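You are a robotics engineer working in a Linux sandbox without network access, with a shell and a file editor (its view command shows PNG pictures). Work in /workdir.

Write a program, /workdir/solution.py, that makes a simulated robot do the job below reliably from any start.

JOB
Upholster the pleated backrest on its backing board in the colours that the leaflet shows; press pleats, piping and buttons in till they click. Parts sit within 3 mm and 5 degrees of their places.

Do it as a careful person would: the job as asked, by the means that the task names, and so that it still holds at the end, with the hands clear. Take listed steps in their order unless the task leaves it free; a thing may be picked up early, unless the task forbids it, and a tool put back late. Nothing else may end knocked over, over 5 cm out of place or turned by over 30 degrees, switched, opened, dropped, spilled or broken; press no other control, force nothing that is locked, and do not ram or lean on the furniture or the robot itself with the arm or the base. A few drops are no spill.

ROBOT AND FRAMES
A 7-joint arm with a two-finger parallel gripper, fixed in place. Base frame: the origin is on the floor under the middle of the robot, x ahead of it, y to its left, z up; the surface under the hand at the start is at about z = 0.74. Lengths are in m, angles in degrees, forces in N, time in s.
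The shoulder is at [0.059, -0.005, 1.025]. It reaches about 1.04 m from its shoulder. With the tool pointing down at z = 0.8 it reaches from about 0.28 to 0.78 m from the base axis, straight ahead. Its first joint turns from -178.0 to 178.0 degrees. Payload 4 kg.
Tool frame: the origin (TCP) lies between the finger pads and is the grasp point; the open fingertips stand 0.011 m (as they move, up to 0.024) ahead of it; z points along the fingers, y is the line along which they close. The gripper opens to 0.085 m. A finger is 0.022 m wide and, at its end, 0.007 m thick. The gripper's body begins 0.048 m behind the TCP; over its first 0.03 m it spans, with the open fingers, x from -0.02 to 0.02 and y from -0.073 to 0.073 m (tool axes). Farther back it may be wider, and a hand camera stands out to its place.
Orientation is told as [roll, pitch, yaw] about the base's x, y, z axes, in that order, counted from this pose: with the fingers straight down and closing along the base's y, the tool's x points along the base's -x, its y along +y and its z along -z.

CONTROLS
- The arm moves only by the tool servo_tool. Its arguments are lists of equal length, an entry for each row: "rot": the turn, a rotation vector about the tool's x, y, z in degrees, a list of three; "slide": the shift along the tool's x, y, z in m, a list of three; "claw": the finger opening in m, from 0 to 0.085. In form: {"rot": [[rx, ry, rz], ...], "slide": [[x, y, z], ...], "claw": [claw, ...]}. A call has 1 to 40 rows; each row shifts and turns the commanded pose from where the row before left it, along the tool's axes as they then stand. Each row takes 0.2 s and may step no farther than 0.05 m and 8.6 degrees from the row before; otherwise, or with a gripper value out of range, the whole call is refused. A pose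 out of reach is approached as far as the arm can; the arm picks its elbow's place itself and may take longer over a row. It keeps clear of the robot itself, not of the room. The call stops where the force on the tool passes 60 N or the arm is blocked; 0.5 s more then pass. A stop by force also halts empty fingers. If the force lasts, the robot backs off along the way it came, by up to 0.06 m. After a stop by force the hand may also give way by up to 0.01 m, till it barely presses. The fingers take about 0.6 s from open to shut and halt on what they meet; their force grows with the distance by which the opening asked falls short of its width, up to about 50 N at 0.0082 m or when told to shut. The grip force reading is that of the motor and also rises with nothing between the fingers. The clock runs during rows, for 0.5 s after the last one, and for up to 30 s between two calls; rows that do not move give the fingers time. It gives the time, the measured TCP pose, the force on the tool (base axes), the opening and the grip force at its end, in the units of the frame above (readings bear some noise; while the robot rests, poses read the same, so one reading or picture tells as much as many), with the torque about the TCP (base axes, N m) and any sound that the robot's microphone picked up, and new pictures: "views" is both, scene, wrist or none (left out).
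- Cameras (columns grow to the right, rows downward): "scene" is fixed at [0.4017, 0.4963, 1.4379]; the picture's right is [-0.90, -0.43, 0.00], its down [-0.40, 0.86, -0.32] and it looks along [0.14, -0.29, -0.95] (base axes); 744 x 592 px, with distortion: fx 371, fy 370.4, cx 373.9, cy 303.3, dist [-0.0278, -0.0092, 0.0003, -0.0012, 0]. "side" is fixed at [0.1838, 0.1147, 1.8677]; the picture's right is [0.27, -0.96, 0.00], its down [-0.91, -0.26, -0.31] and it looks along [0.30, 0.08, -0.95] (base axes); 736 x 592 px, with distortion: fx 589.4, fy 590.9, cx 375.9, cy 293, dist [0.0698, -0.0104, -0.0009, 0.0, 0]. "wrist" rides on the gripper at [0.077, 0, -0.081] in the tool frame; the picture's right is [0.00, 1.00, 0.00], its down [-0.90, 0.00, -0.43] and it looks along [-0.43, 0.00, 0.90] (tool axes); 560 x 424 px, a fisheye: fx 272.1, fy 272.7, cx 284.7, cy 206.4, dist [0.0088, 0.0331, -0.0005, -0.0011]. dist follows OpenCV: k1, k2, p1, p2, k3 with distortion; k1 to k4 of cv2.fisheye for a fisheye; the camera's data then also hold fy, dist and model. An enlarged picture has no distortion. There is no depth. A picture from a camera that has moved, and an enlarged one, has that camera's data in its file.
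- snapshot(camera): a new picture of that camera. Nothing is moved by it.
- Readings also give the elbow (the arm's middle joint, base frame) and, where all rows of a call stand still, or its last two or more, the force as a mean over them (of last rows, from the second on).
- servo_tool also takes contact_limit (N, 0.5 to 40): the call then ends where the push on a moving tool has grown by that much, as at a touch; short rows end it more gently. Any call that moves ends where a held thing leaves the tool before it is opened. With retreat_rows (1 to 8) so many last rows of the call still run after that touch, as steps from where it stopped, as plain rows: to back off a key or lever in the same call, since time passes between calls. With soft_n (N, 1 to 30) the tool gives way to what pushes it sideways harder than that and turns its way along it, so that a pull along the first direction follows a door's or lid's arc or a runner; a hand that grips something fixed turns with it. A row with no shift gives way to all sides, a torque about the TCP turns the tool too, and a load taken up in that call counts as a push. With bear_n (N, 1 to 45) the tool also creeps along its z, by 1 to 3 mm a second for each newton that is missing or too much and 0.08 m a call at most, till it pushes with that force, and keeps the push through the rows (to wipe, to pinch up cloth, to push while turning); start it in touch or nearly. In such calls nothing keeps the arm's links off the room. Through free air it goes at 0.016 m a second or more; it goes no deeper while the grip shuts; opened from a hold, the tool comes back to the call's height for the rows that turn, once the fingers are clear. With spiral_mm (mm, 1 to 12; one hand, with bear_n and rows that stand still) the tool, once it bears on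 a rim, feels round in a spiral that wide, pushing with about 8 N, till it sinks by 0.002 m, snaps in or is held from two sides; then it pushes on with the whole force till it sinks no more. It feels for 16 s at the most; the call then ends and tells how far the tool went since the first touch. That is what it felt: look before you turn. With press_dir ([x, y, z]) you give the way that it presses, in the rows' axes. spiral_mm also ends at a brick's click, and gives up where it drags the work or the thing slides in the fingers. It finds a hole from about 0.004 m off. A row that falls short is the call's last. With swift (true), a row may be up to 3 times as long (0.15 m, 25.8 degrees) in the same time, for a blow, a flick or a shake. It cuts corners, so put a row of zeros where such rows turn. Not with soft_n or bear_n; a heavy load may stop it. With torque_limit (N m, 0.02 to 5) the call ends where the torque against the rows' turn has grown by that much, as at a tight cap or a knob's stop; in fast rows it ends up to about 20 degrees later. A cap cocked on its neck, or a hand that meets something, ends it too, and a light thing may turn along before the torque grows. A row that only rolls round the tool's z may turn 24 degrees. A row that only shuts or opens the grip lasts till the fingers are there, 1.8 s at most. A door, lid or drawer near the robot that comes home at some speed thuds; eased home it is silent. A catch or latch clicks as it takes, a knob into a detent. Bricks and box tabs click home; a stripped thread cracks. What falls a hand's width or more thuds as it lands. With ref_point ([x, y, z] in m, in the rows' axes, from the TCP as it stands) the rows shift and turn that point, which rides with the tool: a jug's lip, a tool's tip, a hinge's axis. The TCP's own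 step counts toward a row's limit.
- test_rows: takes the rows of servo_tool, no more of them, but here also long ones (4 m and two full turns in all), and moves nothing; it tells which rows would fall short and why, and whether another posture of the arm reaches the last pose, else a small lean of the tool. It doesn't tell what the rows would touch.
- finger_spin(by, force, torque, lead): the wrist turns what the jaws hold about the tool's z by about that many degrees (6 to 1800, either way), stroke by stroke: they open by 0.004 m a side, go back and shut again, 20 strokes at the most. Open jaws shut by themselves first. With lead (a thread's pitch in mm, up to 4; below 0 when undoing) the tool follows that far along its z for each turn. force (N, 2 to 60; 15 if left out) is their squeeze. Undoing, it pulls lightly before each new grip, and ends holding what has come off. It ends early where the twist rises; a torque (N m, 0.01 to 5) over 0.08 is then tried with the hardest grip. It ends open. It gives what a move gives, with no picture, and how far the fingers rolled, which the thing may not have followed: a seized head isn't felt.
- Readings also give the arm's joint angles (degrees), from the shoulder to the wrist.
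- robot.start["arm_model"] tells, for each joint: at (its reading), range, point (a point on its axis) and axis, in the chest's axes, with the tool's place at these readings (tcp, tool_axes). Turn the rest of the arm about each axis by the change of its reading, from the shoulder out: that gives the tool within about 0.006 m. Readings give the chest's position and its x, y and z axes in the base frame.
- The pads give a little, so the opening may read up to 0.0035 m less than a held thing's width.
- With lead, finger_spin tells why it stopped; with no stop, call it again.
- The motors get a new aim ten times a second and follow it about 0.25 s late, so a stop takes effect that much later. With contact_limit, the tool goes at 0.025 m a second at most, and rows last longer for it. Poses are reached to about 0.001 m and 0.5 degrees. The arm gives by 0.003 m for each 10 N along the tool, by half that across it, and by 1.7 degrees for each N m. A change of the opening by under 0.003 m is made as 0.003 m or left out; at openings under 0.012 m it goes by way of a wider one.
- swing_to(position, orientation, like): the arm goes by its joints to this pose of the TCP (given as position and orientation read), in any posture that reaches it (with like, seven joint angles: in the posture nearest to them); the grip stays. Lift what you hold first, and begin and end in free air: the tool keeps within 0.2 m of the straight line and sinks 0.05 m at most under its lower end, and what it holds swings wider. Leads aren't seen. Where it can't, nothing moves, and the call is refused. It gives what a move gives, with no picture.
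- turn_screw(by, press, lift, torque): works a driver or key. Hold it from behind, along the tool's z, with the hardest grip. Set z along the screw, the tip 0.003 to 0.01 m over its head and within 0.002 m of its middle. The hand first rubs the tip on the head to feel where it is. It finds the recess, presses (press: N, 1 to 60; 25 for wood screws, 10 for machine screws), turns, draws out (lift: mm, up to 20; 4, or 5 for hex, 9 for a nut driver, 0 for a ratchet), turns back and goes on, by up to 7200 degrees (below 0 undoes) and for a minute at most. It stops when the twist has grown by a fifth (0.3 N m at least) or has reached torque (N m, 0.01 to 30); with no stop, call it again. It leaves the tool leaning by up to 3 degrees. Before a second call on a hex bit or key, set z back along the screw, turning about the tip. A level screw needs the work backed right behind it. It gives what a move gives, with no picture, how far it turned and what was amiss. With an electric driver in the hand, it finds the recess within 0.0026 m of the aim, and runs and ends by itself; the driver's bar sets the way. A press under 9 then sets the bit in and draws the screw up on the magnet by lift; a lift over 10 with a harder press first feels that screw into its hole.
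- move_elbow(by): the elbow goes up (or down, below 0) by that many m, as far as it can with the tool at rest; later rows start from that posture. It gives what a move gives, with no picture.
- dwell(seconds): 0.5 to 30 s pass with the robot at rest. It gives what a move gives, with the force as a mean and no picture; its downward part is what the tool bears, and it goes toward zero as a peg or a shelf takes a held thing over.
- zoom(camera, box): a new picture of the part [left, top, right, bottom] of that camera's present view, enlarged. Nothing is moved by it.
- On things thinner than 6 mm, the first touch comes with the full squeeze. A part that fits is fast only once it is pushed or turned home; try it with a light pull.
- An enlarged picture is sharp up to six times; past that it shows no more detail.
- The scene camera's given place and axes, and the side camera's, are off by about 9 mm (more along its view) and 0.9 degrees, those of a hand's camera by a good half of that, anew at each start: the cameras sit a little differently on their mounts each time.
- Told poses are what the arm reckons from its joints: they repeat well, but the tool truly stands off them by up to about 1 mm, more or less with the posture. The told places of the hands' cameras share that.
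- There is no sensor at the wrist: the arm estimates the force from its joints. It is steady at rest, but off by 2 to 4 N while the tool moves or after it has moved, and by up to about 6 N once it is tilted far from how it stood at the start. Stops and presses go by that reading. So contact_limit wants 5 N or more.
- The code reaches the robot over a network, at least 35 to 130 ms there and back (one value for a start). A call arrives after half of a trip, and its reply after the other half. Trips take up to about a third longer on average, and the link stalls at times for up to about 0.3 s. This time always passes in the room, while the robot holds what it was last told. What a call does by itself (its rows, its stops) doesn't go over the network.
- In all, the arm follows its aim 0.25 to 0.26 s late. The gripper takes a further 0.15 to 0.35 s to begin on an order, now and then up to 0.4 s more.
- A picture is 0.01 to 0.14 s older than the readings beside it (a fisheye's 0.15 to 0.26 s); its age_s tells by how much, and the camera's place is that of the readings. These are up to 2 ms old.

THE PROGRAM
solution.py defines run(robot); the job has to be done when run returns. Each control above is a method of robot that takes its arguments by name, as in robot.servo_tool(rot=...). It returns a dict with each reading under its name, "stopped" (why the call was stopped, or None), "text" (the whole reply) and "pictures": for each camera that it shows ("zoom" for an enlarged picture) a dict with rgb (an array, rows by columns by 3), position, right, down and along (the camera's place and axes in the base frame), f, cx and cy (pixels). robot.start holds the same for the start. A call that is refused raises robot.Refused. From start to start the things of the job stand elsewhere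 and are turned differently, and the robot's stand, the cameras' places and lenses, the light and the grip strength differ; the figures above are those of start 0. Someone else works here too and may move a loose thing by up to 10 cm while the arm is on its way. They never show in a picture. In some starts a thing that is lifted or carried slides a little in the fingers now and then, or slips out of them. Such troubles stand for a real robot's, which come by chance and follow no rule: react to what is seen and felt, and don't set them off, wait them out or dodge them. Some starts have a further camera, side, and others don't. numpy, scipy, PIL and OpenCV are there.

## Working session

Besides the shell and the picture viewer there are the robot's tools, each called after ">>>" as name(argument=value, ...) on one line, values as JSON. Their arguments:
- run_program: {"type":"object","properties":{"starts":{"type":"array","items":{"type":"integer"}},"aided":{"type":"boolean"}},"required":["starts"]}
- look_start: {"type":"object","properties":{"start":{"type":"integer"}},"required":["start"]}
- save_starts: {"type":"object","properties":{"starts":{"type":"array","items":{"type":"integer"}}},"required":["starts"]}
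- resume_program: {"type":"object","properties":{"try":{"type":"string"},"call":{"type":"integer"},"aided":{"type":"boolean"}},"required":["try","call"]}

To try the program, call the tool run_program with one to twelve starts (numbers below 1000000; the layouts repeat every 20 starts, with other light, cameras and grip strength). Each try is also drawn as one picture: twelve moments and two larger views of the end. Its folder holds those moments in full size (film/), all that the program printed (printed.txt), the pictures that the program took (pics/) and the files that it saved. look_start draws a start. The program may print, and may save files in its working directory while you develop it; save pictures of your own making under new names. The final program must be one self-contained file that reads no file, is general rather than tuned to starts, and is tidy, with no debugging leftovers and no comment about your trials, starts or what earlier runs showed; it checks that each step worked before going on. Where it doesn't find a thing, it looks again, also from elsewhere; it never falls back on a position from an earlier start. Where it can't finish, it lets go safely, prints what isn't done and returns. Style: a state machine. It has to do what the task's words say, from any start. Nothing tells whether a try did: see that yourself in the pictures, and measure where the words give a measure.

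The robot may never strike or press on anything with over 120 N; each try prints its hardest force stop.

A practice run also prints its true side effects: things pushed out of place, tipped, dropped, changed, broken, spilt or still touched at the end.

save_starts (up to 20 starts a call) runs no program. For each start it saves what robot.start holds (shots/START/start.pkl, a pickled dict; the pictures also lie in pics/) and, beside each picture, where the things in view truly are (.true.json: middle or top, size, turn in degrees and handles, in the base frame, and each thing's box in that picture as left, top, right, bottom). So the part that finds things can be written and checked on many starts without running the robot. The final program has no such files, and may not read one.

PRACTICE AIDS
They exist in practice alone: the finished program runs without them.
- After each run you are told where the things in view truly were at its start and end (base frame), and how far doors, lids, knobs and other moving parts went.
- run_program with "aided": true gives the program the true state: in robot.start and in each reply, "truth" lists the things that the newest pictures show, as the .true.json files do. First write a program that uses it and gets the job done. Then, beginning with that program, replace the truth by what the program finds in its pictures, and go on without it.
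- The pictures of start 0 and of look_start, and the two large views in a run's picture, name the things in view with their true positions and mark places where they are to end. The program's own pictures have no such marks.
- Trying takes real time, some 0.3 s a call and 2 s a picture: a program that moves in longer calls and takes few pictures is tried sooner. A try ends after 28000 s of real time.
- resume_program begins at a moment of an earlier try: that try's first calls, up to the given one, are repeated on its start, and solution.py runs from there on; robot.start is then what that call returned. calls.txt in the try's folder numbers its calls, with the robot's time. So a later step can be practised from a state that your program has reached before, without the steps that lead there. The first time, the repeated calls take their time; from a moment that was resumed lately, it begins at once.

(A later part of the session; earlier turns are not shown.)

```bash
cd /workdir; cat src/g_relief.py src/j_look.py
```

```text
# ---------------------------------------------------------------------------------------------
# Room for the hand: the height of everything on the bench, on a raster in the board's frame
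# ---------------------------------------------------------------------------------------------

CELL, COARSE = 0.001, 5
ORIGIN = np.array([BENCH_X[0], BENCH_Y[0]])
RASTER = (round((BENCH_X[1] - BENCH_X[0]) / CELL), round((BENCH_Y[1] - BENCH_Y[0]) / CELL))
BODY_MARGIN, UNSEEN_HEIGHT = 0.009, 0.08
HAND_BODY = np.concatenate([skin(grid(*box), 0.018) for box in (
    ((0.062, 0.1), (-0.018, 0.018), (-0.118, -0.078)), ((-0.055, -0.02), (-0.017, 0.017), (-0.135, -0.09)),
    ((0.04, 0.092), (-0.045, 0.045), (-0.17, -0.15)), ((-0.036, 0.036), (-0.05, 0.05), (-0.13, -0.08)))]
    + [lathe(None, *[(0.047, z) for z in np.arange(-0.37, -0.12, 0.03)]).points[::3]])


@functools.lru_cache(100)
def finger_points(millimetres):
    """Points on the fingers and the palm, in the tool's frame, at this opening."""
    return np.concatenate([skin(piece, 0.006 if number < 4 else 0.011) for number, piece in enumerate(finger_pieces(millimetres / 1000))])


def top_of(cloud):
    """The raster window that a convex cloud covers, and its heights there."""
    cells = (cloud[:, :2] - ORIGIN) / CELL
    low = np.clip(np.floor(cells.min(0)), 0, np.array(RASTER) - 1).astype(int)
    high = np.clip(np.ceil(cells.max(0)) + 1, low + 1, RASTER).astype(int)
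    flat = np.float32(grid(*map(np.arange, low, high)) * CELL + ORIGIN)
    inside = np.zeros(flat.shape[:2], np.uint8)
    cv2.fillConvexPoly(inside, cv2.convexHull((cells - low)[:, ::-1].round().astype(np.int32)), 1)
    heights = np.full(inside.shape, cloud[:, 2].max(), np.float32)
    for a, b, c, d in np.unique(ConvexHull(cloud).equations.round(5), axis=0):
        if c > 0.2:
            heights = np.minimum(heights, -(a * flat[..., 0] + b * flat[..., 1] + d) / c)
    return np.s_[low[0]:high[0], low[1]:high[1]], np.float32((heights + BOARD_Z) * inside)


@functools.lru_cache(256)
def tops_of(thing, board):
    return [top_of(apply(inverse(board.frame), cloud)) for cloud in thing.clouds()]


class Relief:
    """The heights of the ground and of these things."""

    def __init__(self, board, ground, things):
        self.board, self.from_base, self.grown = board, inverse(board.frame), {0: ground.copy()}
        for thing in things:
            for window, heights in tops_of(thing, board):
                np.maximum(self.grown[0][window], heights, out=self.grown[0][window])

    def only(self, thing):
        return Relief(self.board, np.zeros(RASTER, np.float32), [thing])

    def under(self, points, margin=0.0):
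        """The greatest height within the margin around each point."""
        radius = round(margin / CELL)
        if radius not in self.grown:
            self.grown[radius] = cv2.dilate(self.grown[0], disc(radius))
        cells = ((apply(self.from_base, points)[..., :2] - ORIGIN) / CELL + 0.5).astype(int)
        return self.grown[radius][np.clip(cells[..., 0], 0, RASTER[0] - 1), np.clip(cells[..., 1], 0, RASTER[1] - 1)]

    def overlap(self, frames, points, margin):
        """How far each frame has to rise for these points, which ride on it, to be clear."""
        frames = np.asarray(frames)
        placed = points @ np.swapaxes(frames[..., :3, :3], -1, -2) + frames[..., None, :3, 3]
        return (self.under(placed, margin) - placed[..., 2]).max(-1)

    def rise(self, tools, opening, margin):
        """How far each tool pose has to rise for the hand to be clear."""
        return np.maximum(self.overlap(tools, finger_points(round(1000 * opening)), margin),
                          self.overlap(tools, HAND_BODY, BODY_MARGIN) + 0.003)


def coarse_plane(board, z):
    return plane(board, *[ORIGIN[k] + CELL * (np.arange(0, RASTER[k], COARSE) + COARSE // 2) for k in (0, 1)], z - BOARD_Z)


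def table_shown(views, points):
    """For each point, how clearly some view shows the bare table there."""
    return np.max([view.sample(view.layers["green"] * view.layers["sight"], points) for view in views], 0)


def table_top(views, board):
    """Which cells of the coarse raster lie on the table."""
    green = table_shown(views, coarse_plane(board, TABLE_Z)) > 0.6
    cells = np.argwhere(ndimage.binary_opening(green, iterations=2))
    return cv2.fillConvexPoly(np.zeros(green.shape, np.uint8), cv2.convexHull(np.int32(cells[:, ::-1])), 1) > 0


def least_height(views, feet, heights):
    """The height to which columns may be cut down and still fill their outline in the views."""
    def area(view, cap):
        pixels = view.project(np.r_[feet, feet + np.minimum(heights, cap)[:, None] * Z])
        return cv2.contourArea(cv2.convexHull(np.float32(pixels)))

    showing = [view for view in views if view.shows(feet).all()]
    caps = [cap for cap in np.unique(heights) if all(area(view, cap) >= 0.98 * area(view, 1) for view in showing)]
    return caps[0] + 0.01 if len(showing) > 1 else heights.max()


def ground_of(views, board, table, things):
    """The heights of the table and of whatever stands on it besides these things, carved from the views."""
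    free = [np.maximum(view.layers["green"], view.cover([c for thing in things for c in thing.clouds()], 3)) for view in views]
    solid, heights = ndimage.binary_erosion(table, iterations=2), np.zeros(table.shape)
    for level in np.arange(0.005, 0.16, 0.01):
        points = coarse_plane(board, TABLE_Z + level)
        sights = [view.sample(view.layers["sight"], points) > 0.9 for view in views]
        for view, layer, sight in zip(views, free, sights):
            solid &= ~(sight & (view.sample(layer, points) > 0.8))
        solid &= np.any(sights, 0) | (level < UNSEEN_HEIGHT) | (heights > UNSEEN_HEIGHT)
        solid = ndimage.binary_opening(solid, np.ones((2, 2)))
        heights[solid] = level + 0.01
    labels, count = ndimage.label(heights)
    for blob in (labels == label + 1 for label in range(count)):
        heights[blob] = np.minimum(heights[blob], least_height(views, coarse_plane(board, TABLE_Z)[blob], heights[blob]))
    return np.kron(np.float32(TABLE_Z + heights), np.ones((COARSE, COARSE), np.float32))


def leaflet_at(board, y):
    """The leaflet, which leans back from just behind the board."""
    return Thing("leaflet", None, board @ shift(0.153, y, TABLE_Z - BOARD_Z))


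class Bench:
    """What is known of the bench: fixed things, loose parts, parts in their places, and the ground."""

    def __init__(self, frame):
        self.frame, self.board = frame, Thing("board", "wood", frame)
        self.leaflet = leaflet_at(frame, 0)
        self.stands, self.loose, self.placed = [], [], []
        self.table, self.ground = None, np.full(RASTER, TABLE_Z + UNSEEN_HEIGHT, np.float32)
        self.reliefs = {}

    def things(self):
        return [self.board, self.leaflet] + self.stands + self.loose + self.placed

    def take_stock(self, views):
        """Finds the leaflet, the stands and the loose parts in these views, and carves the ground from what is left."""
        self.stands, self.loose, self.reliefs = [], [], {}
        self.ground = np.full(RASTER, TABLE_Z, np.float32)
        ys = np.arange(-0.32, 0.32, 0.002)
        green = table_shown(views, plane(self.frame, np.arange(0.17, 0.23, 0.004), ys, TABLE_Z - BOARD_Z)).mean(0)
        self.leaflet = leaflet_at(self.frame, ys[ndimage.uniform_filter1d(green, 213, mode="constant", cval=1).argmin()])
        for kind, colour, count in KIT:
            for upturned in (False, True) if kind in ("pleat", "bolster") else (False,):
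                missing = count - sum((part.kind, part.colour) == (kind, colour) for part in self.things())
                if missing:
                    (self.stands if colour == "wood" else self.loose).extend(find_things(views, self, kind, colour, upturned)[:missing])
        self.ground, self.reliefs = ground_of(views, self.frame, self.table, self.things()), {}

    def edge_room(self, points):
        """How far inside the table's edge each point lies; below zero outside it."""
        room = (ndimage.distance_transform_edt(self.table) - ndimage.distance_transform_edt(~self.table)) * COARSE * CELL
        cells = ((apply(inverse(self.frame), points)[..., :2] - ORIGIN) / (CELL * COARSE)).astype(int)
        return room[tuple(np.moveaxis(np.clip(cells, 0, np.array(room.shape) - 1), -1, 0))]

    def relief(self, *without):
        things = tuple(thing for thing in self.things() if thing not in without)
        if things not in self.reliefs:
            self.reliefs = dict(list(self.reliefs.items())[-3:])
            self.reliefs[things] = Relief(self.board, self.ground, things)
        return self.reliefs[things]


# ---------------------------------------------------------------------------------------------
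# Close looks: at the leaflet, at a part before it is taken, and at a part in the hand
# ---------------------------------------------------------------------------------------------

def read_leaflet(view, leaflet):
    """The pleats' colours along the board's y, as the leaflet's plan from above shows them between its
    four red lines; None if this view does not tell."""
    points = plane(leaflet.frame @ turn(Y, -60), np.arange(0, 0.11, 0.0005), np.arange(-0.235, 0.235, 0.0005))
    shown = {colour: cv2.blur(view.sample(view.layers[colour], points), (3, 40)) for colour in ("red", "blue", "teal")}
    shown["white"] = view.shows(points) - np.max(list(shown.values()), 0)
    best = (0.3, None, None)
    for pitch in range(22, 46):
        comb = [np.roll(shown["red"], -(k * pitch // 2), 1) for k in range(-4, 5)]
        score = cv2.blur(np.min(comb[1::2], 0) - np.max(comb[::2], 0), (1, 15))
        if score.max() > best[0]:
            best = score.max(), np.unravel_index(score.argmax(), score.shape), pitch
    if best[1] is None:
        return None
    _, (row, column), pitch = best

    def clarity(colours):
        return min(shown[colour][row].take(column + (k - 2) * pitch + np.arange(-5, 6), mode="clip").mean()
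                   for k, colour in enumerate(colours))

    colours = max(itertools.permutations([colour for kind, colour, count in KIT for _ in range(count) if kind == "pleat"]), key=clarity)
    note("leaflet", best, colours, clarity(colours))  # DEV
    return colours if clarity(colours) > 0.35 else None


def screened(relief, eye, thing):
    """The share of the thing that the relief hides from this eye."""
    points = thing.clouds()[0][::5] + 0.003 * Z
    rays = points[:, None] + np.linspace(0.03, 0.5, 25)[:, None] * (eye - points)[:, None]
    return (relief.under(rays) > rays[..., 2]).any(1).mean()


def two_views(pilot, bench, thing, tool):
    """A wide view of the thing from aside, and a close one from just behind this tool pose."""
    behind = tool @ shift(0, 0, -HOVER)
    second = ((behind @ CAMERA_ON_TOOL)[:3, 3] - thing.centre) * [1, 1, 0]
    asides = [0.06 * turn(Z, yaw)[:3, 0] for yaw in range(0, 360, 45)]
    aside = min(asides, key=lambda aside: screened(bench.relief(thing), thing.centre + aside + 0.2 * Z, thing)
                - 4 * min(0.1, np.linalg.norm(aside - second)) + 0.1 * unit(aside) @ unit(thing.centre))
    side = unit((tool[:3, 0] + tool[:3, 2]) * [1, 1, 0] if tool[2, 0] > 0.3 else tool[:3, 0] * [1, 1, 0])
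    sides = [turn(Z, yaw)[:3, :3] @ side for yaw in (0, 50, -50, 100, -100, 180)]
    pilot.travel(bench, pilot.vantage(bench, thing.centre, 0.2, sides, aside), claw=OPEN)
    views = [pilot.wide_view()]
    pilot.hover(bench, behind, claw=OPEN)
    return views + [pilot.close_view(apply(thing.frame, thing.points), 80)]


def find_again(views, bench, thing):
    """The thing as these views show it, where it was thought to be or nearby; None if it is gone.
    The bench does not list it."""
    patch = pose(thing.clouds()[0].mean(0), level_axes(thing))
    found = best_fit(views, [thing, *guesses(views[0], views, thing.kind, thing.colour, patch, bench)])
    note("refit", thing.kind, (found.centre - thing.centre) * 1000, "up", found.frame[2, :3], "z", found.centre[2], [evidence([v], found) for v in views])  # DEV
    shares = [own_share(view, found, []) for view in views]
    hidden = screened(bench.relief(), views[-1].camera[:3, 3], found)
    if evidence(views, found)[1] > 0.5 and max(shares) > 0.5 and shares[-1] + 0.7 * hidden > 0.5:
        return found, True
    nearby = sorted(find_things(views, bench, thing.kind, thing.colour), key=lambda other: np.linalg.norm(other.centre - thing.centre))
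    return (nearby or [None])[0], False


def refit_neighbours(views, things, thing):
    """These things, with those that lie close to this one fitted anew where the views bear that out."""
    def refitted(other):
        if not other.spans(thing.centre, thing.half[0] + 0.05):
            return other
        moved = slide_fit(views, other, 0.005)
        return moved if evidence(views, moved)[0] > max(5, evidence(views, other)[0] + 2) else other

    return [refitted(other) for other in things]


def squared(thing, tool):
    """The thing's frame in the tool's, once the jaws have centred it and turned it square."""
    held = inverse(tool) @ thing.frame
    across = held[1, :3] * ([0, 0, 1] if abs(held[1, 2]) > 0.7 else [thing.kind == "button", 1, 0])
    across, along = held[:3, :3] @ unit(across), held[:3, 2 if thing.kind == "button" else 0]
    pivot = held[:3, 3] + along * (along @ (0.015 * Z - held[:3, 3]))
    held = turn_about(pivot, np.cross(across, Y), angle_between(across, Y)) @ held
    return shift(0, -held[1, 3], 0) @ held


def in_hand(view, thing, far=0.0):
    """The held thing as the view shows it: much as expected, unless it has clearly slid in the fingers
    or was caught up to so far off along its length.  None if it is not to be seen."""
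    def merit(other):
        return support(view, other).sum() if thing.kind == "button" else evidence([view], other)[0]

    axes, pads = view.tool[:3, :3], apply(view.tool, 0.015 * Z)
    if thing.kind == "button":
        view.admit_shade()
    steady = fit([view], thing, (1.5, 0.5, 0.7, 3, 1, 1), axes, 0.004)
    starts = [shift(way * thing.frame[:3, 0]) for way in np.arange(-far, far + 0.001, 0.012)]
    starts += [shift(axes @ [x, 0, z]) for x in (-0.006, 0, 0.006) for z in (0, 0.007, 0.014)]
    starts += [turn_about(pads, axes[:, 1], swing) for swing in (-25, -12, 12, 25)]
    slid = max((fit([view], thing.at(start @ thing.frame), (6, 0.7, 5, 5, 8, 1.5), axes, 0.008) for start in starts),
               key=lambda other: merit(other) - 100 * apart(other.frame, thing.frame))
    note("in hand", thing.kind, [(axes.T @ (t.centre - thing.centre) * 1000, np.degrees(rotation_between(view.tool, t.frame @ inverse(thing.frame) @ view.tool)).round(1), np.round([merit(t), evidence([view], t)[1]], 2)) for t in (steady, slid)])  # DEV
    best = slid if merit(slid) > (1.22 if thing.kind == "button" else 1.1) * max(0, merit(steady)) + 4 else steady
    return best if evidence([view], best)[1] > 0.2 else None


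def hole_near(view, frame, within):
    """The hole in the frame's plane that is nearest to its origin, or None."""
    return min(dark_spots(view, frame, np.zeros(3), within), key=lambda spot: np.linalg.norm(spot - frame[:3, 3]), default=None)


def by_its_holes(view, bolster):
    """The bolster shifted along itself so that the hole in best view lies where that is seen; or None."""
    holes = [bolster.frame @ shift(x, 0, bolster.pieces[0].high[2]) for x in (-0.1, 0, 0.1)]
    along = bolster.frame[:3, 0]
    hole = min(holes, key=lambda hole: abs(along @ (hole[:3, 3] - view.camera[:3, 3]) + 0.02 * along @ view.tool[:3, 0]))
    spots = [spot - hole[:3, 3] for spot in dark_spots(view, hole, np.zeros(3), 0.05)]
    spots = [spot for spot in spots if abs(spot @ bolster.frame[:3, 1]) < 0.003]
    note("holes", np.array(spots) * 1000)  # DEV
    return bolster.at(shift(along * (along @ spots[0])) @ bolster.frame) if spots else None
```

```bash
cd /workdir; cat src/i_plan.py
```

```text
# ---------------------------------------------------------------------------------------------
# Planning how to take a part and where the hand has to bring it
# ---------------------------------------------------------------------------------------------

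PLEAT_PITCH = 0.062
SLACKS = [(0.007, 0.005, 0.0), (0.004, 0.003, 0.3), (0.0025, 0.002, 1.0), (0.0015, 0.001, 2.5)]
RELEASE_SLACK = {"pleat": 0.0035, "bolster": 0.002, "strip": 0.004, "button": 0.007}
MOST_DROP = {"pleat": 0.008, "bolster": 0.014, "strip": 0.016, "button": 0.012}
STRIP_LEAN, SHANK_OUT, SHANK_TIP = 33, 0.018, (0, 0, -0.052)


def places(board, colours):
    """Every part in its place, in the leaflet's order; colours are the pleats', along the board's y."""
    def part(kind, colour, x, y, z, yaw=0):
        return Thing(kind, colour, board @ shift(x, y, z) @ turn(Z, yaw))

    return ([part("pleat", colours[k + 2], 0, k * PLEAT_PITCH, 0.018) for k in (0, 1, -1, 2, -2)]
            + [part("strip", "red", 0, k * PLEAT_PITCH, 0.0165) for k in (1.5, 0.5, -0.5, -1.5)]
            + [part("bolster", "white", x, 0, 0.02, 90) for x in (0.098, -0.098)]
            + [part("button", "blue", x, y, 0.0443) for x, y, _ in BOARD_HOLES[::-1]])


class Grasp:
    """A tool pose that pinches a thing.  give: how far it may rise; final: whether it serves for placing;
    skew: by how much the fingers close askew to the thing, as seen from above."""

    def __init__(self, tool, width, give, cost, final=False, skew=0):
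        self.tool, self.width, self.give, self.final, self.skew = tool, width, give, final, skew
        self.cost, self.opening = cost + (skew / 18) ** 2, None


def pinch(thing, contacts, toward, pitch, roll, depth):
    """The tool pose, and the width, for pinching two contact points given in the thing's frame.  The camera
    is on the side of toward, the fingers point that way by pitch, and their tips pass the contacts by depth."""
    first, second = apply(thing.frame, contacts)
    forward = np.array([first[1] - second[1], second[0] - first[0], 0])
    axes = frame_from(np.zeros(3), forward * np.sign(forward @ toward), -Z) @ turn(X, roll) @ turn(Y, pitch)
    width, deeper = np.abs((second - first) @ axes[:3, 1:3])
    return shift((first + second) / 2) @ axes @ shift(0, 0, deeper / 2 + depth - tip_reach(width)), width


def long_pinches(thing):
    """Grasps across a pleat, bolster or strip, however it lies."""
    upright, sideways = thing.frame[2, 2] > 0.75, abs(thing.frame[2, 2]) < 0.75
    height, by_end = thing.pieces[0].high[2], sideways and thing.kind == "strip"
    if sideways:
        contacts, depth, give = np.array([-height * Z, height * Z]), 0.004, 0.0035
    elif thing.upturned():
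        contacts, depth, give = thing.pieces[1].high * [[0, -1, 1], [0, 1, 1]], 0.0005, 0.003
    else:
        depth, give = {"pleat": (0.01, 0.009), "bolster": (0.0025, 0.005), "strip": (0.003, 0.002)}[thing.kind]
        level = height - (0.004 if thing.kind == "strip" else 0.011) if upright else 0
        contacts = np.array([-thing.half[1] * Y, thing.half[1] * Y]) + level * Z
    offsets = {"pleat": (0.02, 0.04, 0.055), "bolster": (0.031, 0.062, 0.093), "strip": (0.025, 0.045, 0.056, 0.063)}[thing.kind]
    for side, pitch, roll in itertools.product((-1, 1), (0, 15, -15, 30, -30, 45, -45, 55, -55), range(-24, 25, 8)):
        tool, width = pinch(thing, contacts, side * thing.frame[:3, 0], pitch, roll, depth)
        tool = tool @ shift(0.008 * np.clip(pitch / 30, -1, 1), 0, 0)
        askew = abs(90 - angle_between(tool[:3, 2], thing.frame[:3, :3] @ (contacts[1] - contacts[0])))
        if askew >= 25:
            continue
        for offset in (0, *offsets, *np.negative(offsets)):
            final = askew < 12 and abs(offset) > 0.05 if by_end else askew < 5 and upright and abs(offset) < 0.7 * thing.half[0]
            cost = (pitch / 30) ** 2 + (askew / 16) ** 2 + 10 * abs(offset) * (not by_end or not final)
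            there = shift(offset * thing.frame[:3, 0]) @ tool
            yield Grasp(there, width, give, cost, final and abs(pitch) < 50)
            if by_end and abs(pitch) > 20 and abs(offset) < 0.05:
                for skew in (-30, -15, 15, 30):
                    yield Grasp(turn_about(apply(thing.frame, offset * X), Z, skew) @ there, width, give, cost, skew=skew)


def standing_pinches(button):
    """Grasps across the head of a button that stands in a hole."""
    for yaw, pitch in itertools.product(range(0, 360, 15), (0, 20, 40, -20)):
        spun = button.at(button.frame @ turn(Z, yaw))
        tool, width = pinch(spun, [-0.011 * Y, 0.011 * Y], spun.frame[:3, 0], pitch, 0, 0.003)
        yield Grasp(tool, width, 0.002 + 0.0001 * abs(pitch), (pitch / 30) ** 2, True)


def lying_pinches(button, ways):
    """Grasps of a lying button: across its head, across its shank, or over its head from top to underside.
    A way gives the camera's side, the fingers' pitch, roll and skew, and their offset along the pads' width."""
    shank = -button.frame[:3, 2]
    level = button.at(frame_from(button.centre, Z, -shank))
    for side, pitch, roll, skew, offset in ways:
        final = side > 0 and pitch > 25 and not skew
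        cost = ((pitch - 41 * final) / 30) ** 2 + (roll / 18) ** 2 + (offset / 0.007) ** 2
        about = turn_about(button.centre, shank, roll)
        tool = about @ pinch(level, [-0.011 * Y, 0.011 * Y], side * shank, side * pitch, 0, 0.0075)[0]
        yield Grasp(turn_about(button.centre, Z, skew) @ tool @ shift(0.004 * final + offset, 0, 0), 0.022, 0.0055, cost, final, skew)
        for down in (0.02 + offset, 0.036 + offset) if abs(roll) < 20 else ():
            tool = about @ pinch(level, [[0, -0.003, -down], [0, 0.003, -down]], side * shank, pitch, 0, 0.004)[0]
            yield Grasp(turn_about(button.centre + down * shank, Z, skew) @ tool @ shift(0.008 * np.clip(pitch / 30, -1, 1), 0, 0),
                        0.006, 0.0025, cost + 0.5 + 20 * down, skew=skew)
        if abs(skew) < 20:
            tool = pinch(level, [[0.005, 0, -0.004], [0.005, 0, 0.0073]], side * level.frame[:3, 1], 0, roll / 2, 0.001)[0]
            yield Grasp(turn_about(button.centre, Z, skew) @ turn_about(button.centre, shank, pitch) @ tool @ shift(offset, 0, 0),
                        0.012, 0.0015, cost + 2.5, skew=skew)


def pinches(thing, final):
    """Yields sets of grasps to try: the usual ones, then, for a lying button in a tight spot, many odd ones."""
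    if thing.kind != "button":
        yield long_pinches(thing)
    elif thing.frame[2, 2] > 0.8:
        yield standing_pinches(thing)
    else:
        yield lying_pinches(thing, itertools.product(
            (1, -1), (41, 52, 30, 20, 10, 0, -10, -20, -30, -45), (0, -12, 12, -24, 24), (0, -15, 15, -30, 30), (0,)))
        if not final:
            dice, count = np.random.default_rng(0), 3000
            yield lying_pinches(thing, zip(dice.choice((1, -1), count),
                                           *(dice.triangular(-most, 0, most, count) for most in (65, 36, 60)),
                                           dice.uniform(-0.007, 0.007, count)))


def with_room(relief, own, grasp):
    """The grasp with the opening, and at the height, that leave the fingers most room; or None."""
    width, best = grasp.width, None
    least = relief.rise(grasp.tool, width, 0.001) + 0.001
    while grasp.skew and least < grasp.give and own.rise(raised(grasp.tool, max(least, 0)), width + 0.003, 0) > 0:
        width += 0.003
        if width > OPEN - 0.014:
            return None
    for slack, margin, penalty in SLACKS[::-1] if least < grasp.give else ():
        rise = max(0, least, relief.rise(grasp.tool, width + 2 * slack, margin) + 0.001)
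        cost = grasp.cost + penalty + 0.6 * rise / grasp.give
        if rise >= grasp.give:
            break
        if best is None or cost < best.cost:
            best = copy.copy(grasp)
            best.tool, best.opening, best.cost = raised(grasp.tool, rise), width + 2 * slack, cost
    return best


def grasps(relief, arm, thing, final):
    """Yields the grasps for which there is room around the thing, the safest of each set first."""
    own = relief.only(thing)
    for candidates in pinches(thing, final):
        queue = []
        for grasp in candidates:
            if (grasp.final or not final) and arm.model.can_land(grasp.tool):
                grasp.cost += arm.reluctance(grasp.tool)
                heapq.heappush(queue, (grasp.cost, len(queue), grasp))
        while queue:
            _, number, grasp = heapq.heappop(queue)
            if grasp.opening is not None:
                yield grasp
            elif grasp := with_room(relief, own, grasp):
                heapq.heappush(queue, (grasp.cost, number, grasp))


def entry_frames(place, held):
    """The part's frames at which the hand may let it go into its place, each with a cost.
    held is the part's frame in the tool's."""
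    if place.kind == "button":
        return [(raised(place.frame, SHANK_OUT) @ turn(Z, yaw), 0) for yaw in range(0, 360, 20)]
    ways = [place.frame, place.frame @ turn(Z, 180)]
    if place.kind != "strip":
        return [(way, 0) for way in ways]
    if abs(held[1, 2]) < 0.7:
        return [(way @ shift(out, 0, 0), 0) for way in ways for out in (-0.005, 0.005)]
    end = np.sign(inverse(held)[0, 3])
    return [(way @ shift(end * out, -0.00035 * side, 0.0077) @ turn(X, -side * STRIP_LEAN) @ shift(0, 0, 0.0165), 20 * out)
            for way in ways for side in (-1, 1) for out in (0.03, 0.038, 0.046)]


def entry(relief, arm, place, held, width, start):
    """(cost, tool pose) for letting the held thing go into its place, coming from the pose start; or None."""
    options = []
    for frame, cost in entry_frames(place, held):
        tool = frame @ inverse(held)
        leaning = angle_between(frame[:3, 2], Z) > 10
        rise = max(0, relief.rise(tool, width + 2 * RELEASE_SLACK[place.kind], 0.001))
        if tool[2, 2] < -0.25 and rise <= (0 if leaning else MOST_DROP[place.kind]) and arm.model.can_land(tool):
            inward = unit((arm.model.shoulder - tool[:3, 3]) * [1, 1, 0]) @ tool[:3, 2]
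            cost += 60 * rise + 0.5 * max(0, inward) + 0.4 * np.linalg.norm(rotation_between(start, tool)) ** 0.3
            options.append((cost, raised(tool, rise)))
    return easiest(arm, options)


def plan_placing(relief, arm, thing, place):
    """(cost, grasp) for taking the thing straight to its place, or None."""
    best = None
    for grasp in itertools.islice(grasps(relief, arm, thing, True), 40):
        if best is not None and grasp.cost + 0.5 > best[0]:
            break
        into = entry(relief, arm, place, inverse(grasp.tool) @ thing.frame, grasp.width, grasp.tool)
        onto = into and easiest(arm, [(grasp.cost + into[0], grasp.tool)])
        if onto and (best is None or onto[0] < best[0]):
            best = onto[0], grasp
    return best


def plan_taking(relief, arm, thing):
    """(cost, grasp) of the safest grasp of any sort, or None."""
    best = easiest(arm, [(grasp.cost, grasp.tool, grasp) for grasp in itertools.islice(grasps(relief, arm, thing, False), 25)])
    return best and best[::2]


def way_inward(bench, tool, opening, load, wanted):
    """Level tool poses that lead a load round whatever is in the way till it is so far inside the table's
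    edge, or as far as may be; none if it is there already."""
    if bench.edge_room(apply(tool, load)).min() > wanted:
        return []
    half, relief = 30, bench.relief()
    shifts = plane(np.eye(4), *[np.arange(-half, half + 1) * 0.005] * 2)[:, :, None]
    carried, fingers, body = (apply(tool, points) + shifts for points in (load, finger_points(round(1000 * opening)), HAND_BODY))
    hits = [sum((relief.under(points, margin + extra) > points[..., 2]).sum(-1)
                for points, extra in ((carried, 0), (fingers, 0), (body, 0.005))) for margin in (0, 0.005)]
    room = np.minimum(bench.edge_room(carried).min(-1), wanted)
    toll = np.where((hits[0] > hits[0][half, half]) | (room < room[half, half] - 0.007), np.inf, 0.001 + 0.0005 * hits[1])
    cost = np.full(toll.shape, np.inf)
    for _ in range(2 * half):
        cost[half, half] = 0
        cost = np.minimum(cost, toll + ndimage.grey_erosion(cost, structure=-0.0004 * np.array([[1, 0, 1], [0, 0, 0], [1, 0, 1]])))
    cell = np.unravel_index((cost - room).argmin(), cost.shape)
    path = []
    while cost[cell] > 0:
        path.insert(0, shift(shifts[cell]) @ tool)
        around = [tuple(near) for near in np.clip(grid(*[[-1, 0, 1]] * 2).reshape(-1, 2) + cell, 0, 2 * half)]
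        cell = min(around, key=lambda near: cost[near])
    return path


def free_spots(bench, arm, thing):
    """Points of the table with room around them and in easy reach, the best first."""
    points = coarse_plane(bench.frame, TABLE_Z)
    free = bench.table & (bench.relief(thing).under(points) < TABLE_Z + 0.002)
    room = ndimage.distance_transform_edt(free) * COARSE * CELL
    away = np.linalg.norm((points - arm.model.shoulder)[..., :2], axis=-1)
    cost = (0.6 * np.linalg.norm(points - thing.centre, axis=-1) + 0.6 * np.linalg.norm(points - bench.frame[:3, 3], axis=-1)
            + 3 * np.abs(away - 0.5) - 12 * np.minimum(room, 0.07))
    cost[room < 0.03] = np.inf
    spots = []
    while np.isfinite(cost).any() and len(spots) < 10:
        spots.append(points[np.unravel_index(cost.argmin(), cost.shape)])
        cost[np.linalg.norm(points - spots[-1], axis=-1) < 0.04] = np.inf
    return spots


def lies_free(bench, thing, moved, margin):
    """Whether the thing, moved so, is on the table and clear of everything else."""
    points = apply(moved.frame, thing.points)
    return (np.mean(bench.edge_room(points) > 0) > 0.9
            and np.mean(bench.relief(thing).under(points, margin) > moved.heights()[0] + 0.008) < 0.02)


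def set_downs(thing):
    """The turns with which a part may be put down, each with the one that it then settles into.  It is put
    as it lay, or leant so far that it rolls on: from its face to its side, or from its side to its base."""
    lay, level = pose(axes=thing.frame[:3, :3]), pose(axes=level_axes(thing))
    if thing.upturned():
        return [(level @ turn(X, side * 114), level @ turn(X, side * 84)) for side in (-1, 1)]
    if thing.toppled():
        return [(level @ turn(X, np.sign(thing.frame[2, 1]) * 34), level)]
    if thing.kind == "button" and thing.frame[2, 2] > 0.8:
        lay = turn(thing.frame[:3, 1], 50) @ lay
    return [(lay, lay)]


def way_out(thing, tool):
    """The step that takes the opened fingers off a parked part: up, or out from under one that rolls on."""
    return -0.045 * tool[:3, 2] if thing.toppled() else 0.03 * Z


def plan_parking(bench, arm, thing, place, held, opening):
    """(tool pose, thing) for putting the held thing down on a free spot from which it can be taken well."""
    relief, found = bench.relief(thing), []
    for rank, spot in enumerate(free_spots(bench, arm, thing)):
        options = []
        for yaw, turns in itertools.product(range(-180, 180, 30), set_downs(thing)):
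            put, parked = (thing.at(shift(spot) @ turn(Z, yaw) @ axes @ shift(-thing.points.mean(0))).resting_on(TABLE_Z) for axes in turns)
            tool = put.frame @ inverse(held)
            rise = max(0, relief.rise(np.array([tool, shift(way_out(thing, tool)) @ tool]), opening, 0.005).max() + 0.001)
            if rise < 0.008 and lies_free(bench, thing, parked, 0.016) and (ease := easiest(arm, [(0, tool)], 1)):
                options.append((ease[0] + abs(yaw) / 300 + 150 * rise + 0.1 * rank, raised(tool, rise), parked))
        for cost, tool, parked in sorted(options, key=lambda option: option[0])[:5]:
            plan = plan_taking(relief, arm, parked) if parked.toppled() else plan_placing(relief, arm, parked, place)
            found.append((cost + (plan[0] if plan else 10), tool, parked))
            if plan and plan[0] < 1.5:
                break
        if found and min(option[0] for option in found) < 2 + 0.3 * rank:
            break
    return min(found, key=lambda option: option[0])[1:] if found else None


def stroke(bench, arm, thing, contact, direction, distance):
    """(cost, first pose, last pose) for pushing the thing so far at the contact point with shut fingers, or None.
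    Their tips go down to the thing's foot, or only just hook over its edge."""
    relief, options = bench.relief(thing), []
    edge = relief.only(thing).under(contact, 0.005)
    outward = unit((contact - arm.model.shoulder) * [1, 1, 0])
    tips = np.concatenate([skin(piece, 0.002) for piece in finger_pieces(0)[:4]])
    for yaw, lean, level in itertools.product(range(0, 360, 90), (0, 15, 30, 45, 52, 58, 64), (thing.heights()[0] + 0.0015, edge - 0.0045)):
        tool = shift(contact) @ turn(np.cross(outward, Z), lean) @ turn(Z, yaw) @ frame_from(tip_reach(0) * Z, direction, -Z)
        tool = raised(tool, level - apply(tool, tips)[:, 2].min())
        low = [point for point in apply(tool, tips) if point[2] < max(edge, level + 0.001)] - contact
        aside = np.cross(Z, direction)
        tool = shift(-direction * (low @ direction).max() - aside * (low @ aside).mean()) @ tool
        path = np.array([shift(direction * way) @ tool for way in np.linspace(-0.004, distance, 12)])
        if arm.model.can_land(path[0]) and arm.model.can_land(path[-1]):
            rise = max(0, relief.rise(path, 0, 0.002).max() + 0.001)
            if level + rise < edge - 0.003:
                cost = (lean / 40) ** 2 + 100 * (level + rise - thing.heights()[0]) + arm.reluctance(path[0])
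                options.append((cost, raised(path[0], rise), raised(path[-1], rise)))
    return easiest(arm, options)


def shoves(thing):
    """Ways to push a thing along or across: (contact point, direction, offset from its middle)."""
    along = unit(thing.frame[:3, 2 if thing.kind == "button" else 0] * [1, 1, 0])
    cloud = np.concatenate(thing.clouds()) - thing.centre
    for direction in along, -along:
        yield thing.centre + direction * (cloud @ direction).min(), direction, 0
        across = np.cross(Z, direction)
        for offset in (0,) if thing.kind == "button" else (0, -0.8 * thing.half[0], 0.8 * thing.half[0]):
            yield thing.centre + offset * direction + across * (cloud @ across).min(), across, offset


def shoved(thing, direction, offset, distance):
    """The thing after a push across it: straight on at its middle, else swung about a point beyond that."""
    if not offset:
        return thing.at(shift(distance * direction) @ thing.frame)
    beyond = -np.sign(offset) * 0.4 * thing.half[0]
    pivot = thing.centre + beyond * np.cross(direction, Z)
    return thing.at(turn_about(pivot, Z, np.degrees(np.arctan(distance / (offset - beyond)))) @ thing.frame)


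def plan_pushing(bench, arm, thing):
    """(cost, first pose, last pose, thing after it) of a push that frees the thing or brings it nearer, or None."""
    def distance_of(part):
        return np.linalg.norm((apply(part.frame, part.points) - arm.model.shoulder)[:, :2], axis=1).min()

    options = []
    for contact, direction, offset in shoves(thing):
        for distance in (0.025, 0.05, 0.075, 0.11):
            steps = [shoved(thing, direction, offset, way) for way in np.linspace(0.012, distance + 0.005, 6)]
            push = all(lies_free(bench, thing, step, 0) for step in steps) and stroke(bench, arm, thing, contact, direction, distance)
            if not push:
                break
            plan = plan_taking(bench.relief(thing), arm, steps[-1])
            gain = distance_of(thing) - distance_of(steps[-1])
            if plan or gain > 0.015:
                options.append((push[0] + (plan[0] if plan else 14 - 20 * gain) + 5 * distance, *push[1:], steps[-1]))
            if plan and plan[0] < 1:
                break
    return min(options, key=lambda option: option[0], default=None)


def blocks(thing, place):
    """Whether the thing lies where this part, or the fingers that bring it, have to go."""
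    points = apply(inverse(place.frame) @ thing.frame, thing.points)
    return bool(np.all(np.abs(points[:, :2]) < place.half[:2] + 0.012, 1).any())


def has_landed(part, place):
    """Whether the part only needs pressing home; a strip may still stick out of its gap lengthwise."""
    there = inverse(place.frame) @ part.frame
    slack = {"strip": (0.06, 0.01, 0.012), "button": (0.004, 0.015, 0.012)}.get(part.kind, (0.002, 0.003, 0.007))
    askew = abs(there[1, 0]) * part.half[0]
    return there[2, 2] > 0.8 and np.all(np.abs(there[:3, 3]) + askew * Y < slack)


def plan_step(bench, arm, place, favourite):
    """What to do next toward filling this place: (action, part, first tool pose, plan)."""
    spares = [part for part in bench.loose if part.like(place)]
    blockers = [part for part in bench.loose if blocks(part, place)]
    if not spares:
        raise Trouble(f"no {place.colour} {place.kind} is in sight")
    options = []

    def consider(action, part, plan, penalty):
        if plan:
            first = plan[1].tool if isinstance(plan[1], Grasp) else plan[1]
            options.append((plan[0] + penalty - 1.5 * (part is favourite), action, part, first, plan[1:]))

    def nothing_below(cost):
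        return all(option[0] > cost for option in options)

    for part in spares:
        if blockers == [part] and has_landed(part, place):
            tool = upright_tool(bench, arm, place.frame)
            consider("settle", part, (3 * arm.reluctance(tool), tool), -2)
        if blockers in ([], [part]):
            consider("place", part, plan_placing(bench.relief(part), arm, part, place), 0)
    parts = [part for part in blockers if part not in spares] or blockers or spares
    for part in parts if nothing_below(4.5) else ():
        consider("park", part, plan_taking(bench.relief(part), arm, part), 4)
    for part in parts if nothing_below(8) else ():
        consider("push", part, plan_pushing(bench, arm, part), 6)
    for part, other in itertools.product(parts, bench.loose) if nothing_below(12) else ():
        if other not in parts and other.spans(part.centre, 0.1) and plan_taking(bench.relief(part, other), arm, part):
            consider("park", other, plan_taking(bench.relief(other), arm, other), 9)
    note("options", [(round(float(o[0]), 1), o[1], o[2].kind, o[2].centre[:2].round(3).tolist()) for o in options])  # DEV
    if not options:
        raise Trouble(f"the hand cannot get at a {parts[0].kind}")
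    return min(options, key=lambda option: option[0])[1:]


def upright_tool(bench, arm, frame):
    """The better upright tool pose that has its x along the frame's and its shut fingertips on the origin."""
    tools = [frame_from(frame[:3, 3] + tip_reach(0) * Z, side * frame[:3, 0], -Z) for side in (1, -1)]
    costs = [0.2 * np.linalg.norm(rotation_between(arm.tool, tool)) + 5 * (bench.relief().overlap(tool, HAND_BODY, 0.015) > 0)
             for tool in tools]
    best = easiest(arm, zip(costs, tools), np.inf)
    return best[1] if best else tools[0]
```

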